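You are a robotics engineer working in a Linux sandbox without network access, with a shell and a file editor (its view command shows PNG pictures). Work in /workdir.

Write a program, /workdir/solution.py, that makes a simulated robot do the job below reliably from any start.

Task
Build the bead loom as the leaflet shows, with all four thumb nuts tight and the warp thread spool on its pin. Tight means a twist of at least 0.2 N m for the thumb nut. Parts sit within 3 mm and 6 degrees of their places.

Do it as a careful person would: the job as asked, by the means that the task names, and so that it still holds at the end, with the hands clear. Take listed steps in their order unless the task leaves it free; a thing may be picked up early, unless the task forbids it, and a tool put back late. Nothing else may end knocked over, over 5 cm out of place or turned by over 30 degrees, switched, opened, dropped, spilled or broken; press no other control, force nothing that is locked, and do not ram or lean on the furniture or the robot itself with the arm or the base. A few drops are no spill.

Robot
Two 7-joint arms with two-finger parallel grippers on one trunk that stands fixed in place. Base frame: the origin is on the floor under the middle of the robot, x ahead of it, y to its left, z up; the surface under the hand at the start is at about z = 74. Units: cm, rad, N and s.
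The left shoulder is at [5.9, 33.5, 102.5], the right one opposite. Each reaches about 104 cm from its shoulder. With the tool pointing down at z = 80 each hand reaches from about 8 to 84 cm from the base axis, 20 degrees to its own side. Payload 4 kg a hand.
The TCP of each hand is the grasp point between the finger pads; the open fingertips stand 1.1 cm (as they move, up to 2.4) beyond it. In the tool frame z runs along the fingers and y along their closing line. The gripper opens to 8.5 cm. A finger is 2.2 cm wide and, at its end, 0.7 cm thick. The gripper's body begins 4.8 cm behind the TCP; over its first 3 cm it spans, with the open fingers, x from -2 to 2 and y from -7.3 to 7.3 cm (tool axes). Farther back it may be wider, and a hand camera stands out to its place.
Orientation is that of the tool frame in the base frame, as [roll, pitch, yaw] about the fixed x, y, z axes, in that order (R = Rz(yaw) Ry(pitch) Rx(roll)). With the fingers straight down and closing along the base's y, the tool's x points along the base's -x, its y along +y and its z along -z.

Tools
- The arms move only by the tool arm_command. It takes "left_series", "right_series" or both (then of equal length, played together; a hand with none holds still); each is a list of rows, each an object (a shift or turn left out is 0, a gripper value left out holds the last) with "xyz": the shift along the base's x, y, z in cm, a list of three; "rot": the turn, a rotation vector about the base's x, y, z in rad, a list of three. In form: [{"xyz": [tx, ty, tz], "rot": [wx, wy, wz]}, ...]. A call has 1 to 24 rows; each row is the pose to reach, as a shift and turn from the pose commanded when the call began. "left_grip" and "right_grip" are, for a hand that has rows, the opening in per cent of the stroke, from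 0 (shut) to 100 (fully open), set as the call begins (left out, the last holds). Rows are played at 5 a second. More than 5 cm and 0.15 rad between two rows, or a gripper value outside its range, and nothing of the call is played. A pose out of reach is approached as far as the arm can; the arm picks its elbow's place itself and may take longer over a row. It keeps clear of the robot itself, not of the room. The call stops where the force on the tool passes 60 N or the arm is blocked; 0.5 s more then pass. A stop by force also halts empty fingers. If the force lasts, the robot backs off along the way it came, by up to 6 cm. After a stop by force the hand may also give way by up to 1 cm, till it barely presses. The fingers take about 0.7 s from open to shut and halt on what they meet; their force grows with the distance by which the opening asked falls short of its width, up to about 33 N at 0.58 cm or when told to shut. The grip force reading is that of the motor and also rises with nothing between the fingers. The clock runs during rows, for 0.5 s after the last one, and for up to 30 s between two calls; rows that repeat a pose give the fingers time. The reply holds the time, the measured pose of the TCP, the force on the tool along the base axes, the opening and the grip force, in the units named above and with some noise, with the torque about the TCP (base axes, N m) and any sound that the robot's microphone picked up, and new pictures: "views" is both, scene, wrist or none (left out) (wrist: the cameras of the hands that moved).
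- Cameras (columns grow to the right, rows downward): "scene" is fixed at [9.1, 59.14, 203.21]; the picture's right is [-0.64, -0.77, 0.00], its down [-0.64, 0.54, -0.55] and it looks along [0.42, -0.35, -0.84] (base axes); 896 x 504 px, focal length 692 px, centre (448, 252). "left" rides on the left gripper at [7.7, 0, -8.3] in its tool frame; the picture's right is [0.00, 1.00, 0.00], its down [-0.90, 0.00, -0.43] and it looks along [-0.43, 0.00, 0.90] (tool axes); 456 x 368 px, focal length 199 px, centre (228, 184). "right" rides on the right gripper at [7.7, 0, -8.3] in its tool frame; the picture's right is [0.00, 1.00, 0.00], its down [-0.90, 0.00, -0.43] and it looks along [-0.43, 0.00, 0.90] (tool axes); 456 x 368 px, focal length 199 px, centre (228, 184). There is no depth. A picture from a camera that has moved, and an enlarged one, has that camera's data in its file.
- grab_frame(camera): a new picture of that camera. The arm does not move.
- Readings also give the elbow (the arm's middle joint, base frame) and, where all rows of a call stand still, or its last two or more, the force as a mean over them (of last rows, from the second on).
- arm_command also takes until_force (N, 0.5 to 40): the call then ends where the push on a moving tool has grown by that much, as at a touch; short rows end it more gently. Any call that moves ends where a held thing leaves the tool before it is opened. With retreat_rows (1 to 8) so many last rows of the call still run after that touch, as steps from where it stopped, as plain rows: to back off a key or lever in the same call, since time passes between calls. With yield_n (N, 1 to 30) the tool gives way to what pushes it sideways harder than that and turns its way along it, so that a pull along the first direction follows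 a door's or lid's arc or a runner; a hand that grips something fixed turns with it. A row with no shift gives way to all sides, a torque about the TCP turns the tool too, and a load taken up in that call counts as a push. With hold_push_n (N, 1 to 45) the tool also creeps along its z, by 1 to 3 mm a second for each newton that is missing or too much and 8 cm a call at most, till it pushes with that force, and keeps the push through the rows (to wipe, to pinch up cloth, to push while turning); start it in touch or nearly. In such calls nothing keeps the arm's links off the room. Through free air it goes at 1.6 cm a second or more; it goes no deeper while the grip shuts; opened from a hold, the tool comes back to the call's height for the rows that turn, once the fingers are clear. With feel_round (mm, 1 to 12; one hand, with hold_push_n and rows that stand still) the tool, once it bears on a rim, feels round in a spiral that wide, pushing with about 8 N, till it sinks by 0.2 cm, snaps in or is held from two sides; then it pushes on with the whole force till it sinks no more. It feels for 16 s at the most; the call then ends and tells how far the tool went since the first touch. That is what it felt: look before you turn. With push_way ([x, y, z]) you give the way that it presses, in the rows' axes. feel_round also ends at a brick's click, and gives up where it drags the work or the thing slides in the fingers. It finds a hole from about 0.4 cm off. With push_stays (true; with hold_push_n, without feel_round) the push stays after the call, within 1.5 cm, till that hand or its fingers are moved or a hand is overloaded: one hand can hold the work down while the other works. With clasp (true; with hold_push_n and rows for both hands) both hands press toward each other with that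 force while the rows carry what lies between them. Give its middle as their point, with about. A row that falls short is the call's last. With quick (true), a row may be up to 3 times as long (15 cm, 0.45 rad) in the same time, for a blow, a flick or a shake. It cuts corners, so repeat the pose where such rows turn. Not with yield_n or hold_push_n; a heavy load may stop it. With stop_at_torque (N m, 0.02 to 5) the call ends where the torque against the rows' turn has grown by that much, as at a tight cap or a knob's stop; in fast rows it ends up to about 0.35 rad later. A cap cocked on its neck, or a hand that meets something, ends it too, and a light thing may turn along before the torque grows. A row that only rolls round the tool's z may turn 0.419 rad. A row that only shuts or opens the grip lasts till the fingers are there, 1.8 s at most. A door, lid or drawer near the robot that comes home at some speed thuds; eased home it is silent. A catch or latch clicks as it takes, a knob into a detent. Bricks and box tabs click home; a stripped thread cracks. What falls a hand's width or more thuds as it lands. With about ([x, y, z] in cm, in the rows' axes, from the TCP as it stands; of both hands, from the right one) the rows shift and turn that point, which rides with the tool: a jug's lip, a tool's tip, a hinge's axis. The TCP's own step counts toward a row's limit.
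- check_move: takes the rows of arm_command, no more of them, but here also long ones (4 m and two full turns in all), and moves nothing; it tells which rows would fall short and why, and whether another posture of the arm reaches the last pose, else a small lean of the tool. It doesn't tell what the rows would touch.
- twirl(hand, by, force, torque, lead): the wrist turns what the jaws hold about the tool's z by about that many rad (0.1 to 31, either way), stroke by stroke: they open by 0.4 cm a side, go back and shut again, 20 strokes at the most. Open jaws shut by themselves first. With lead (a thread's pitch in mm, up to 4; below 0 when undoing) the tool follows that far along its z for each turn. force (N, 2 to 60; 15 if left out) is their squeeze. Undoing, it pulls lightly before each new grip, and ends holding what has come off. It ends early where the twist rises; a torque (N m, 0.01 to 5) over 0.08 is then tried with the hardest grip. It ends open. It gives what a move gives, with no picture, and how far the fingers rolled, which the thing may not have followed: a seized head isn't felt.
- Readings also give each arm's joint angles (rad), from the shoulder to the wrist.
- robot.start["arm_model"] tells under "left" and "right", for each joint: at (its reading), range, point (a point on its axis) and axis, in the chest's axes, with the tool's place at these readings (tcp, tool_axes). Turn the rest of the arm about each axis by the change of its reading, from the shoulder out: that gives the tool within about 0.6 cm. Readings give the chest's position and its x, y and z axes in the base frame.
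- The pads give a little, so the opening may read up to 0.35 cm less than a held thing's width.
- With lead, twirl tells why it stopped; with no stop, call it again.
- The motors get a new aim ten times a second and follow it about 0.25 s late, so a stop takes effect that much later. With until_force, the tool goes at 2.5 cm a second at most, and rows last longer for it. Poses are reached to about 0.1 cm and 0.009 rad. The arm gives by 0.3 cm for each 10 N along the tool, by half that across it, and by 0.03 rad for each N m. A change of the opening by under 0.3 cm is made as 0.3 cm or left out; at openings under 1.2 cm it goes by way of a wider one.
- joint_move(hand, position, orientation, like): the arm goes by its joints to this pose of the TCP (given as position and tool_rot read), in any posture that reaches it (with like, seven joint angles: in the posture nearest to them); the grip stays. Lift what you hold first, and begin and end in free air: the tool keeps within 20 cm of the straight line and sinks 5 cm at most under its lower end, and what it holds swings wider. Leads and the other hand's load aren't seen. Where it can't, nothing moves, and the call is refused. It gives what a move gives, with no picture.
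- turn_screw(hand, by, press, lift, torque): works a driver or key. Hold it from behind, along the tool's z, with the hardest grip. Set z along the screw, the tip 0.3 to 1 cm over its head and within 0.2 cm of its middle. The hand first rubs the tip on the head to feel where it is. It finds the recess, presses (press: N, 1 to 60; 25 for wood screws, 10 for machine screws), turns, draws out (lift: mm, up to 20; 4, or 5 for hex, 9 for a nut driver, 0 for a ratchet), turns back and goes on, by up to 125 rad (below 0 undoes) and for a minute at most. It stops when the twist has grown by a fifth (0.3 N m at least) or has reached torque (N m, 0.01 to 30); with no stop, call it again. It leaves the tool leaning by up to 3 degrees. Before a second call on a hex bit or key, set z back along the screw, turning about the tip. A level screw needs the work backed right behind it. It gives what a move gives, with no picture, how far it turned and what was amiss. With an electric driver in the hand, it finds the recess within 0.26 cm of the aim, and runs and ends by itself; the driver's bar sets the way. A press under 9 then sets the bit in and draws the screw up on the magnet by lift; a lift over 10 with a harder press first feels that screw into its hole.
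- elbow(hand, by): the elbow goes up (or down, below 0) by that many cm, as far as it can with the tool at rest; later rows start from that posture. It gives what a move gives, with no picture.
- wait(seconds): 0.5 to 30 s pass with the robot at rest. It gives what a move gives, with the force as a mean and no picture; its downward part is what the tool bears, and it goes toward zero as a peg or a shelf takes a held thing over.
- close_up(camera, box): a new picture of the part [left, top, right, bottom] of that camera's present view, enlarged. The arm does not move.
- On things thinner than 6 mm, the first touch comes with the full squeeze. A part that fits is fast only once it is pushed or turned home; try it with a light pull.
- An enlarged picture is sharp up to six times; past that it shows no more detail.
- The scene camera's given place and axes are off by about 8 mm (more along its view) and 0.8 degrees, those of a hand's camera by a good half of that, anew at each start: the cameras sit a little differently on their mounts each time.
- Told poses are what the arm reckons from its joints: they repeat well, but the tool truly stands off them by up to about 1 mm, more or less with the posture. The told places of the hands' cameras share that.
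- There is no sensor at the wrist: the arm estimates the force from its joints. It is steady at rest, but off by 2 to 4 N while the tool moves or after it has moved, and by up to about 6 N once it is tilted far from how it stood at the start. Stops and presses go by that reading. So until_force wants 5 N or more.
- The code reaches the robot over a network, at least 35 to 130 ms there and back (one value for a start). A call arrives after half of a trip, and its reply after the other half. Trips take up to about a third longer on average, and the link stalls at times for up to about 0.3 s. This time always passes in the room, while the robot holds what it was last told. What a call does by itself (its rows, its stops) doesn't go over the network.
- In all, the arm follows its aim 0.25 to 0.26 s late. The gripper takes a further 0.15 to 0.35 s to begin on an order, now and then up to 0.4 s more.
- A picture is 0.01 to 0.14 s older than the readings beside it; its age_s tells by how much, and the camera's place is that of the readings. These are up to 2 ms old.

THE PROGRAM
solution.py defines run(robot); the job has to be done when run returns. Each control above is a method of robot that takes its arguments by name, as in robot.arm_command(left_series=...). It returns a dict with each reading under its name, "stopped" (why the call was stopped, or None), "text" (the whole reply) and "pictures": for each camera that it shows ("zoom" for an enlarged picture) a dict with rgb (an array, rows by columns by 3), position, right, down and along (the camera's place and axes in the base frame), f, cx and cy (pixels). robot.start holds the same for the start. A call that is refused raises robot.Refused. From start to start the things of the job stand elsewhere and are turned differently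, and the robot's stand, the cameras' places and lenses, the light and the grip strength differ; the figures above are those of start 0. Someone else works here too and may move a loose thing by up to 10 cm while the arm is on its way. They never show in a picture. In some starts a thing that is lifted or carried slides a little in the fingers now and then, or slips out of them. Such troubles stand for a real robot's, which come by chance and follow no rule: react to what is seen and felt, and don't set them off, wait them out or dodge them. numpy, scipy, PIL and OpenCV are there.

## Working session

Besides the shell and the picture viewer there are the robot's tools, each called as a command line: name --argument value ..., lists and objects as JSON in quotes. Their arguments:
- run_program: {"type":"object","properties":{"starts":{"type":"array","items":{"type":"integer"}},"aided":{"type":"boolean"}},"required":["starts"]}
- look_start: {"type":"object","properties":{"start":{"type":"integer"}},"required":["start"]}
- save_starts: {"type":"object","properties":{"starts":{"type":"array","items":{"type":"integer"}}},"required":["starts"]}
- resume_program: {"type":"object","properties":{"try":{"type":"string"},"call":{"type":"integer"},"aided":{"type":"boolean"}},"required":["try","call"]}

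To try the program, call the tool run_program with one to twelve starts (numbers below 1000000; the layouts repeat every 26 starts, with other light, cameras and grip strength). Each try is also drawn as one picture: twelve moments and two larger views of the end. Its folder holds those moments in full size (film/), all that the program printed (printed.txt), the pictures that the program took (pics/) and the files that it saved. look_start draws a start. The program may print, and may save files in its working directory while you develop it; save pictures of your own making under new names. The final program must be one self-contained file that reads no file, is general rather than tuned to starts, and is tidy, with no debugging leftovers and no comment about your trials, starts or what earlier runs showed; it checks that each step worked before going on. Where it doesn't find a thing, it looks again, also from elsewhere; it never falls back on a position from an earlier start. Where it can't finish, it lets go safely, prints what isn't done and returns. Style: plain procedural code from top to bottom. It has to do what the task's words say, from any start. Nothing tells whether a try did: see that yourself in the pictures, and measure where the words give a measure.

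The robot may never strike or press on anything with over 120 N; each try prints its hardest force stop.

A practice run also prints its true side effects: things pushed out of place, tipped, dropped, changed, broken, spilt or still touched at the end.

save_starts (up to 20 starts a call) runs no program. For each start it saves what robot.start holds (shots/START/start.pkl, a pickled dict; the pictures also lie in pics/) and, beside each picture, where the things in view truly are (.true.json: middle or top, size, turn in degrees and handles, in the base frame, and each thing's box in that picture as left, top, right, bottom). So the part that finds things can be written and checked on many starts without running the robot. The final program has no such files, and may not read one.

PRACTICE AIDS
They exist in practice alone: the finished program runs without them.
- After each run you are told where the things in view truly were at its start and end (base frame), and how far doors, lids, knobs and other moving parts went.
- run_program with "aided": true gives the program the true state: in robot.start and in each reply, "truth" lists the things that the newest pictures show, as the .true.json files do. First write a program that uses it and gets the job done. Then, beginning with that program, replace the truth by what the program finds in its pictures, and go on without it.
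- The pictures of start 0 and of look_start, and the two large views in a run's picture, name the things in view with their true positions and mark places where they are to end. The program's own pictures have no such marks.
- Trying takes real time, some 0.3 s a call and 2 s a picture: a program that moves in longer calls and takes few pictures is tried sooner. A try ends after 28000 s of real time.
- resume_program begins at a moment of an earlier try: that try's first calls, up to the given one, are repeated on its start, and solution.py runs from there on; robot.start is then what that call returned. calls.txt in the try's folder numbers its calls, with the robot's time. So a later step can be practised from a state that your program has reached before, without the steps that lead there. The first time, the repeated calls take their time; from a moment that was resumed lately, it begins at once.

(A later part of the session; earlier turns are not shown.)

View /tmp/a.png

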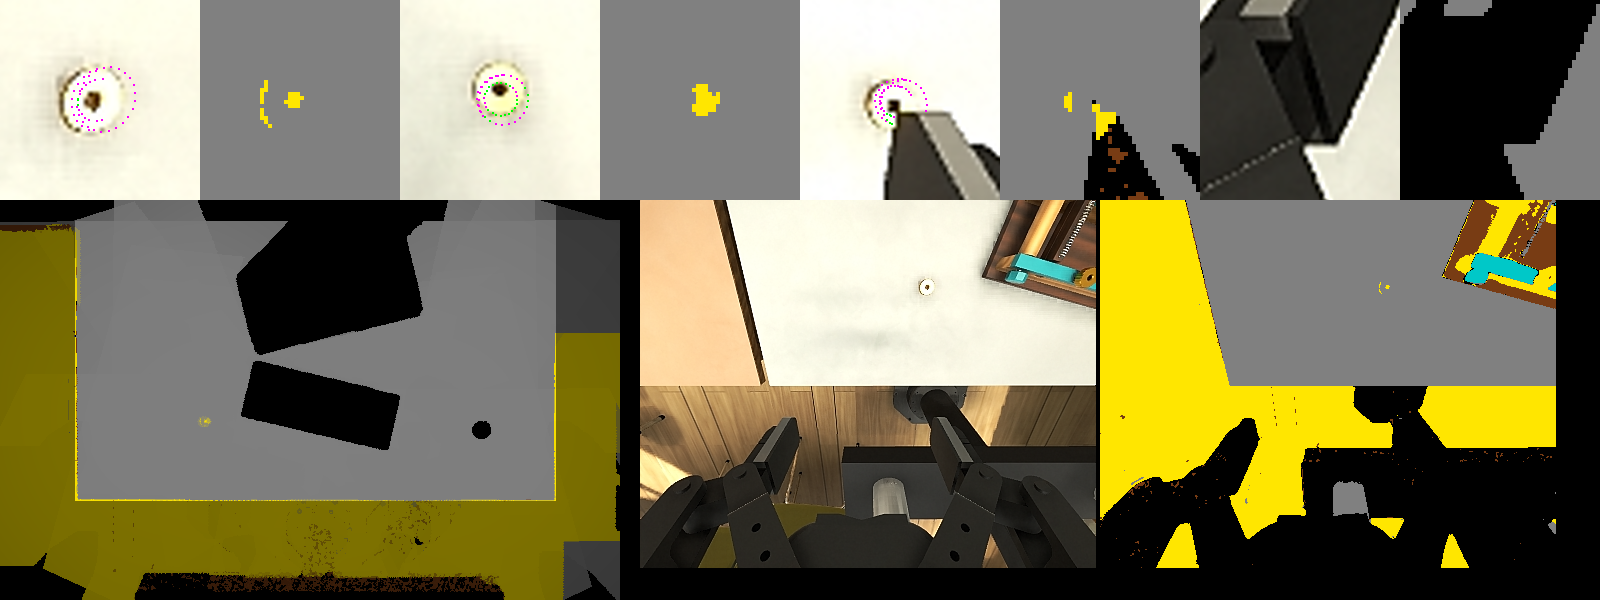

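```bash
cd /workdir && cp -r src src_032 && wc -l src/*.py && cat src/c_find.py
```

```text
   214 src/a_shapes.py
   223 src/b_vision.py
   349 src/c_find.py
   235 src/d_move.py
   289 src/e_plan.py
   691 src/f_job.py
  2001 total
# ---------------------------------------------------------------- finding things

CELL = 0.25
GRID = np.stack(np.meshgrid(np.arange(15, 115, CELL), np.arange(-75, 80, CELL), indexing="ij"), -1)
VOXEL = 0.3
SLICE = 0.9  # things are sought by their cross-section this high over the table
COUNTS = {"side": 2, "rail": 2, "roller": 2, "bridge": 2, "spool": 1, "nut": 4}
LEAST_SCORE = {"base": 0.4, "side": 0.68, "rail": 0.68, "roller": 0.6, "bridge": 0.5, "spool": 0.35, "nut": 0.55}
LEAST_EVIDENCE = {"side": 0.4, "rail": 0.4, "roller": 0.4, "bridge": 0.12, "spool": 0.2, "nut": 0.35}

# The angles at which a part can come to rest on the table: upright, aslant, lying, upside down.
LIES = {"side": (0, np.pi / 2), "rail": (0, np.pi / 2), "roller": (0,), "bridge": (0, np.pi / 2),
        "spool": (0, 1.63, np.pi), "nut": (0, 0.92, np.pi / 2, np.pi)}
ROUND = ("nut", "spool", "stud")


def resting(kind, lie=0):
    """The pose of a part that rests on the table at this angle, with its middle over the origin."""
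    pose = make_pose(turn=(lie, 0, 0))
    foot = 0 if kind == "base" else apply(pose, SHAPES[kind]["corners"])[:, 2].min()
    return shifted(pose, np.r_[-apply(pose, SHAPES[kind]["centre"])[:2], world["table"] - foot])


def turn_period(kind, lie):
    """After what turn on the table the part looks the same again."""
    if lie in (0, np.pi):
        return 2 * np.pi / 24 if kind in ROUND else np.pi
    return 2 * np.pi


def covered(view, things):
    """The pixels of the view that these things take up."""
    mask = np.zeros(view["classes"].shape, np.uint8)
    for thing in things:
        to_camera = inverse(camera_of(view)) @ thing["pose"]
        for solid in thing["shape"]["solids"]:
            local = apply(to_camera, solid["corners"])
            if local[:, 2].max() > 1:
                cv2.fillConvexPoly(mask, cv2.convexHull(to_pixels(view, local).astype(np.int32)), 1)
    return cv2.dilate(mask, np.ones((5, 5)))


def colour_shares(views, known, height=SLICE):
    """For each colour, a map of the table: the share of the views that show it there. Known things are left out."""
    points = np.dstack([GRID, np.full(GRID.shape[:2], world["table"] + height)])
    sums = np.zeros((HAND, *GRID.shape[:2]), np.float32)
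    for view in views:
        local = apply(inverse(camera_of(view)), points)
        pixels = to_pixels(view, local)
        classes = np.where(covered(view, known + foreground(view)), HAND, view["classes"]).astype(np.uint8)
        classes = sample(classes, pixels, cv2.INTER_NEAREST)
        weight = (in_picture(view, pixels, 1) & (local[..., 2] > 2)) * (40 / norm(local)) ** 3
        for colour in range(HAND):
            sums[colour] += weight * (classes == colour)
    return sums / (sums.sum(0) + 0.03)


def likely_poses(shares, kind, lie, count):
    """The poses at which the part's cross-section best suits the colour maps."""
    shape, rest = SHAPES[kind], resting(kind, lie)
    half = int((shape["radius"] + 2) / CELL)
    flat = np.stack(np.meshgrid(*[np.arange(-half, half + 1) * CELL] * 2, indexing="ij"), -1)
    points = np.dstack([flat, np.full(flat.shape[:2], world["table"] + SLICE)])
    yaws = np.arange(0, turn_period(kind, lie) - 0.01, np.pi / (int(3 * shape["radius"]) + 6))
    scores = []
    for yaw in yaws:
        local = apply(inverse(make_pose(turn=yaw * UP) @ rest), points)
        section = np.full(flat.shape[:2], GREY)
        for solid in shape["solids"]:
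            section[(local @ solid["normals"].T <= solid["offsets"]).all(-1)] = solid["colour"]
        gaps = cv2.distanceTransform((section == GREY).astype(np.uint8), cv2.DIST_L2, 3) * CELL
        ring = (gaps > 0.6) & (gaps < 1.7)
        colours = [colour for colour in np.unique(section) if colour != GREY]
        scores.append(np.mean([cv2.filter2D(shares[c], -1, (section == c) / (section == c).sum() - ring / ring.sum())
                               for c in colours], 0))
    best, turns = np.max(scores, 0), np.argmax(scores, 0)
    peaks = np.argwhere((best == cv2.dilate(best, np.ones((7, 7)))) & (best > 0.12) & world["top"])
    peaks = sorted(map(tuple, peaks), key=lambda peak: -best[peak])[:count]
    return [make_pose((*GRID[peak], 0), yaws[turns[peak]] * UP) @ rest for peak in peaks]


def colour_match(views, thing, others):
    """The share of the thing's visible parts that show their proper colour, or None if it is out of sight."""
    solids = [solid for solid in thing["shape"]["solids"] if solid["colour"] != GREY]
    points = np.vstack([0.7 * solid["edges"][::3, :3] + 0.3 * solid["centre"] for solid in solids])
    points = apply(thing["pose"], points)
    tally = np.zeros((HAND + 1, 2))
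    for view in views:
        camera = camera_of(view)
        local = apply(inverse(camera), points)
        pixels, rays = to_pixels(view, local), points - camera[:3, 3]
        depth, colour = first_hits(camera[:3, 3], rays, [thing])
        screen = first_hits(camera[:3, 3], rays, without(others, thing) + foreground(view))[0]
        seen = in_picture(view, pixels, 2) & (local[:, 2] > 2) & (depth < screen) & (colour > GREY)
        agrees = sample(view["classes"], pixels[None], cv2.INTER_NEAREST)[0] == colour
        np.add.at(tally, colour[seen], np.c_[agrees, np.ones(len(seen))][seen])
    tally = tally[tally[:, 1] > 8]
    return (tally[:, 0] / tally[:, 1]).mean() if len(tally) else None


def best_views(views, thing, count=4):
    """The views that show the thing from nearest by and most of it."""
    def worth(view):
        local = apply(inverse(camera_of(view)) @ thing["pose"], thing["shape"]["edges"][::20, :3])
        return np.mean((in_picture(view, to_pixels(view, local), 4) & (local[:, 2] > 2)) / norm(local))

    return sorted(views, key=worth, reverse=True)[:count]


def confirm(views, thing, others, freedom=ON_TABLE, reaches=(1.2, 0.6, 0.3, 0.15)):
    """Fits one thing to the views. Gives how well the better half of them bears it out, from 0 to 1."""
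    views, thing["score"] = best_views(views, thing), 0
    if not views:
        return 0
    fit(views, [thing], freedom, others, reaches)
    scores = thing["support"] * np.sqrt([colour_match([view], thing, others) or 0 for view in views])
    thing["score"] = np.mean(sorted(scores)[len(scores) // 2:])
    return thing["score"]


def find_loom(views, loom, known, count):
    """The base with all that is on it, at one of so many likeliest places and the right way round; or None."""
    poses = likely_poses(colour_shares(views, known, 1.5), "base", 0, count)
    poses += [pose @ make_pose(SHAPES["base"]["centre"] * (2, 0, 0), np.pi * UP) for pose in poses]
    guesses = [dict(loom, pose=pose) for pose in poses]
    guesses = [guess for guess in guesses if confirm(views, guess, known, reaches=(2.0, 1.2, 0.6, 0.3)) > 0.25]
    return max(guesses, key=lambda guess: guess["score"] * colour_match(views, guess, known), default=None)


def most_plausible(guesses, known):
    """The best of those guesses that show well enough and don't overlap a known thing, or None."""
    guesses = [guess for guess in guesses
               if guess["score"] > LEAST_SCORE[guess["kind"]] and all(gap(guess, thing) > -0.3 for thing in known)]
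    return max(guesses, key=lambda guess: guess["score"], default=None)


def find_part(views, kind, known, lies):
    """A part of this kind that rests on the table at one of these angles and isn't known yet, or None."""
    shares = colour_shares(views, known)
    guesses = [make_thing(kind, pose, lie) for lie in lies for pose in likely_poses(shares, kind, lie, 4)]
    return most_plausible([guess for guess in guesses if confirm(views, guess, known)], known)


def best_lie(views, part, known, floor=0.0):
    """The part as it most likely rests at about its place, on something this high over the table; or None."""
    kind, place, guesses = part["kind"], (*centre_of(part)[:2], floor), []
    for lie in LIES[kind]:
        for turn in np.arange(0, turn_period(kind, lie) - 0.01, np.pi / (6 if kind in ROUND else 1)):
            pose = make_pose(place, (yaw_of(part["pose"]) + turn) * UP) @ resting(kind, lie)
            guesses.append(make_thing(kind, pose, lie))
            confirm(views, guesses[-1], known)
    print('   lies', kind, {round(lie, 2): round(float(max(g['score'] for g in guesses if g['lie'] == lie)), 2) for lie in LIES[kind]})  #D
    return most_plausible(guesses, known)


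def surprise(view, known):
    """What the known things don't account for in a view, as one picture for each colour; and their depth.

    A pixel counts for a colour that it shows unexpectedly, and against it where it shows what is expected.
    In place of grey, which stands for glittering steel, it counts for edges that no known thing has.
    """
    camera, classes = camera_of(view), view["classes"]
    rays = rays_through(view, np.argwhere(classes >= 0)[:, ::-1] + 0.5)
    depth, expected = first_hits(camera[:3, 3], rays, known + foreground(view))
    ground = (camera[2, 3] - world["table"]) / np.maximum(-rays[:, 2], 1e-3)
    is_plain = np.where(expected < 0, world["top"][cell_of(camera[:3, 3] + rays * ground[:, None])], expected != GREY)
    depth, expected = np.minimum(depth, ground), expected.clip(0)
    depth, expected, is_plain = (values.reshape(classes.shape) for values in (depth, expected, is_plain))
    shows = np.array([classes == colour for colour in range(HAND + 1)], float)
    shows[YELLOW] += 0.6 * shows[BROWN]  # pale wood in the shade
    gains = shows[:HAND] - np.take_along_axis(shows, expected[None], 0)
    edges = norm(ndimage.gaussian_gradient_magnitude(np.log(view["rgb"] + 20), (0.9, 0.9, 0), axes=(0, 1)))
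    is_smooth = ~ndimage.binary_dilation(np.abs(ndimage.laplace(1 / depth)) * depth > 0.002, iterations=2)
    gains[GREY] = is_smooth * (np.minimum(edges / 0.2, 1) - 0.25)
    return gains * (is_plain & (classes != HAND)), depth


def evidence_in(views, known, corner, size):
    """For each colour and each cell of a box over the table: how much speaks for an unknown thing there."""
    cells = corner + VOXEL * np.moveaxis(np.mgrid[:size // VOXEL, :size // VOXEL, :13 // VOXEL], 0, -1)
    sums, seen = np.zeros((HAND, *cells.shape[:3]), np.float32), np.zeros(cells.shape[:3], np.float32)
    for view in views:
        gains, depth = surprise(view, known)
        local = apply(inverse(camera_of(view)), cells)
        pixels = to_pixels(view, local)
        rows, columns = (pixels[..., axis].astype(int).clip(0, depth.shape[1 - axis] - 1) for axis in (1, 0))
        in_sight = in_picture(view, pixels, 1) & (local[..., 2] > 2) & (local[..., 2] < depth[rows, columns] + VOXEL)
        sums += gains[:, rows, columns] * in_sight
        seen += in_sight
    return (sums - 0.5) / (seen + 1)


def marks_of(kind):
    """Points of a part, from its middle, and what should show there: its colours, and a bridge's spring and edges."""
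    shape, marks = SHAPES[kind], {}
    for solid in shape["solids"]:
        if solid["colour"] != GREY or kind == "bridge":
            marks.setdefault(solid["colour"], []).extend(0.75 * solid["edges"][:, :3] + 0.25 * solid["centre"])
    groups = list(marks.items()) + [(GREY, shape["edges"][shape["edges"][:, 12] == BROWN, :3])] * 2 * (kind == "bridge")
    count = 30 if shape["radius"] < 10 else 90
    return (np.vstack([np.random.permutation(points)[:count] for _, points in groups]) - shape["centre"],
            np.repeat([colour for colour, _ in groups], count))


def stray_guesses(views, kind, known, point):
    """The poses near this point in which the part best explains what the known things don't, the best first."""
    shape, (marks, colours) = SHAPES[kind], marks_of(kind)
    corner = np.r_[point[:2] - 26, world["table"]]
    evidence = evidence_in(views, known, corner, 52)

    def scores_of(centres, turns):
        turns = turns.as_matrix().transpose(0, 2, 1)
        cells = np.moveaxis(centres[:, None] + marks @ turns - corner, 2, 0) / VOXEL
        layers = np.broadcast_to(colours, cells.shape[1:])
        scores = ndimage.map_coordinates(evidence, [layers, *cells], order=0, cval=-0.5)
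        return scores.mean(1) - (np.abs(turns[:, 0, 2]) > 0.7)  # no part comes to rest on end

    # A random search: it begins with one mark on a cell that speaks for it, and goes on with the best poses.
    seeds = np.argsort(-evidence.reshape(HAND, -1), 1)[:, :1500]
    picks = np.random.randint(len(marks), size=20000)
    cells = np.unravel_index(seeds[colours[picks], np.random.randint(1500, size=len(picks))], evidence.shape[1:])
    turns = Rotation.from_euler("xyz", np.random.uniform(-1, 1, (len(picks), 3)) * (np.pi, 0.7, np.pi))
    centres = corner + VOXEL * np.transpose(cells) - turns.apply(marks[picks])
    for size in np.geomspace(0.9, 0.08, 100):
        moved, turned = size * np.random.randn(2, len(turns), 3)
        moved, turned = centres + moved, turns * Rotation.from_rotvec(turned / (1.2, shape["radius"], shape["radius"]))
        scores, trials = scores_of(centres, turns), scores_of(moved, turned)
        centres[trials > scores], turns[trials > scores] = moved[trials > scores], turned[trials > scores]
        best = np.argsort(-np.maximum(scores, trials))[:int(1500 * size) + 100]
        centres, turns = centres[best], turns[best]
    guesses = []
    for centre, turn, score in zip(centres, turns, scores_of(centres, turns)):
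        pose = make_pose(centre, turn.as_rotvec()) @ make_pose(-shape["centre"])
        if all(norm(apply(pose - guess["pose"], shape["corners"])).mean() > 1 for guess in guesses):
            guesses.append(dict(make_thing(kind, pose), score=score))
    rolls = [make_pose(shape["centre"], (k * np.pi / 4, 0, 0)) @ make_pose(-shape["centre"]) for k in range(1, 8)]
    return guesses[:6] + [dict(guesses[0], pose=guesses[0]["pose"] @ rolled) for rolled in rolls]


def find_stray(views, kind, known, point):
    """A part of this kind that has come to lie on or against other things near this point, at any angle; or None."""
    guesses = stray_guesses(views, kind, known, point)
    print('   strays', kind, [(centre_of(g).round(1), round(float(g['score']), 3)) for g in guesses[:2]])  #D
    if guesses[0]["score"] < LEAST_EVIDENCE[kind]:
        return None
    part = guesses[0]
    if kind != "bridge":  # a bridge's outline hardly shows against the base
        part = most_plausible([guess for guess in guesses if confirm(views, guess, known, ANY_WAY)], known)
    if part is None:
        return None
    pose, centre = part["pose"], centre_of(part)
    if kind == "bridge" and abs(pose[2, 1]) > 0.96:  # it lies flat on its flank
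        pose = make_pose(centre, (yaw_of(pose) + np.pi * (pose[2, 1] < 0)) * UP) @ make_pose(turn=(np.pi / 2, 0, 0))
        return make_thing(kind, pose @ make_pose(-part["shape"]["centre"]), np.pi / 2)
    if kind in ROUND:
        depth = first_hits(np.r_[centre[:2], world["table"] + 20], -UP[None], known)[0][0]
        level = best_lie(views, part, known, max(20 - depth, 0))
        if level is not None and level["score"] > part["score"] - 0.1:
            return level
        pose = pose @ make_pose(turn=np.arctan2(-pose[2, 0], pose[2, 1]) * UP)
    return dict(part, pose=pose, lie=np.arctan2(pose[2, 1], pose[2, 2]))


def is_stray(part):
    """Whether the part lies on or against other things."""
    return part["lie"] not in LIES[part["kind"]] or lowest([part]) > 0.5


def lowest(things):
    """How high over the table the lowest corner of these things is."""
    return min(apply(thing["pose"], thing["shape"]["corners"])[:, 2].min() for thing in things) - world["table"]


def find_leaflet(views, known):
    """The leaflet, by the two dark pictures at the foot of its white sheet, or None."""
    def patch(across, up):
        return np.array([(0.5 * h, w, 0.866 * h) for w in across for h in up])

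    ink = np.vstack([patch(np.linspace(-18.6, -1.5, 10), (2.2, 5, 7.9)), patch((8, 10, 12, 14), (4.5, 6.5))])
    paper = np.vstack([patch(np.linspace(-19, 19, 14), [0.9]), patch(np.linspace(-19, -11, 4), [9.3]),
                       patch((-20, 0, 1.5, 19), (3, 5, 7))])
    best, score = np.array([85.0, 5.0, 0.0]), 0
    for spans, counts in (((30, 35, 0.45), (61, 71, 9)), ((1.5, 1.5, 0.1), (11, 11, 11))):
        tries = best + np.stack(np.meshgrid(*[np.linspace(-s, s, n) for s, n in zip(spans, counts)]), -1).reshape(-1, 3)
        marks = np.vstack([ink, paper])
        flat = (tries[:, 0] + 1j * tries[:, 1])[:, None] + np.exp(1j * tries[:, 2:]) * (marks[:, 0] + 1j * marks[:, 1])
        points = np.dstack([flat.real, flat.imag, np.broadcast_to(world["table"] + marks[:, 2], flat.shape)])
        inked, seen = np.zeros((2, *flat.shape), np.float32)
        for view in views:
            local = apply(inverse(camera_of(view)), points)
            pixels = to_pixels(view, local)
            shade = view["rgb"].mean(2) < 0.6 * np.percentile(view["rgb"].mean(2), 85)
            shade = np.where(covered(view, known + foreground(view)), -1, shade)
            shade = shade[pixels[..., 1].astype(int).clip(0, len(shade) - 1),
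                          pixels[..., 0].astype(int).clip(0, shade.shape[1] - 1)]
            shows = in_picture(view, pixels, 1) & (local[..., 2] > 2) & (shade >= 0)
            inked += shows * shade
            seen += shows
        scores = (inked / (seen + 0.5))[:, :len(ink)].mean(1) - ((inked + 0.5) / (seen + 0.5))[:, len(ink):].mean(1)
        best, score = tries[scores.argmax()], scores.max()
    print('leaflet', round(float(score), 2))  #D
    return make_thing("leaflet", make_pose((*best[:2], world["table"]), best[2] * UP)) if score > 0.2 else None


def table_top(views, base):
    """The cells of the map that belong to the table: the grey rectangle round the base, back to the wall."""
    def stretch(marks, cell):
        marks = cv2.morphologyEx(marks.astype(np.uint8), cv2.MORPH_CLOSE, np.ones((int(7 / CELL) | 1, 1))).ravel()
        runs = np.cumsum(np.diff(marks, prepend=0) != 0)
        return runs == runs[cell]

    grey = colour_shares(views, [], 0)[GREY]
    grey[norm(GRID - centre_of(base)[:2]) < 16] = 1
    row, column = cell_of(centre_of(base))
    is_deep = (grey[:, np.abs(GRID[0, :, 1] - centre_of(base)[1]) < 40] > 0.8).mean(1) > 0.5
    deep = stretch(is_deep | (np.arange(len(grey)) >= row), row)
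    return np.outer(deep, stretch((grey[deep][:int(25 / CELL)] > 0.6).mean(0) > 0.15, column))


def cell_of(points):
    cells = np.round((np.asarray(points)[..., :2] - GRID[0, 0]) / CELL).astype(int)
    cells = cells.clip(0, np.array(GRID.shape[:2]) - 1)
    return cells[..., 0], cells[..., 1]


def gap(first, second, limit=3.0):
    """The distance between two things (below 0 where they overlap), or limit if it is more."""
    if norm(centre_of(first) - centre_of(second)) > first["shape"]["radius"] + second["shape"]["radius"] + limit:
        return limit
    least = limit
    for one, other in ((first, second), (second, first)):
        points = np.vstack([one["shape"]["edges"][:, :3], [solid["centre"] for solid in one["shape"]["solids"]]])
        points = apply(inverse(other["pose"]) @ one["pose"], points)
        points = points[norm(points - other["shape"]["centre"]) < other["shape"]["radius"] + limit]
        for solid in other["shape"]["solids"] if len(points) else ():
            near = points[norm(points - solid["centre"]) < solid["radius"] + least]
            if len(near):
                least = min(least, (near @ solid["normals"].T - solid["offsets"]).max(1).min())
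    return least


def calibrate(views, things, reaches):
    """Fits the things and each camera's place on its hand together."""
    for hand in HANDS:
        own = [view for view in views if view["hand"] == hand]
        if own:
            fit(own, things, ON_TABLE, reaches=reaches, mount_freedom=(0.6, 0.6, 0.6, 0.012, 0.012, 0.012))
```

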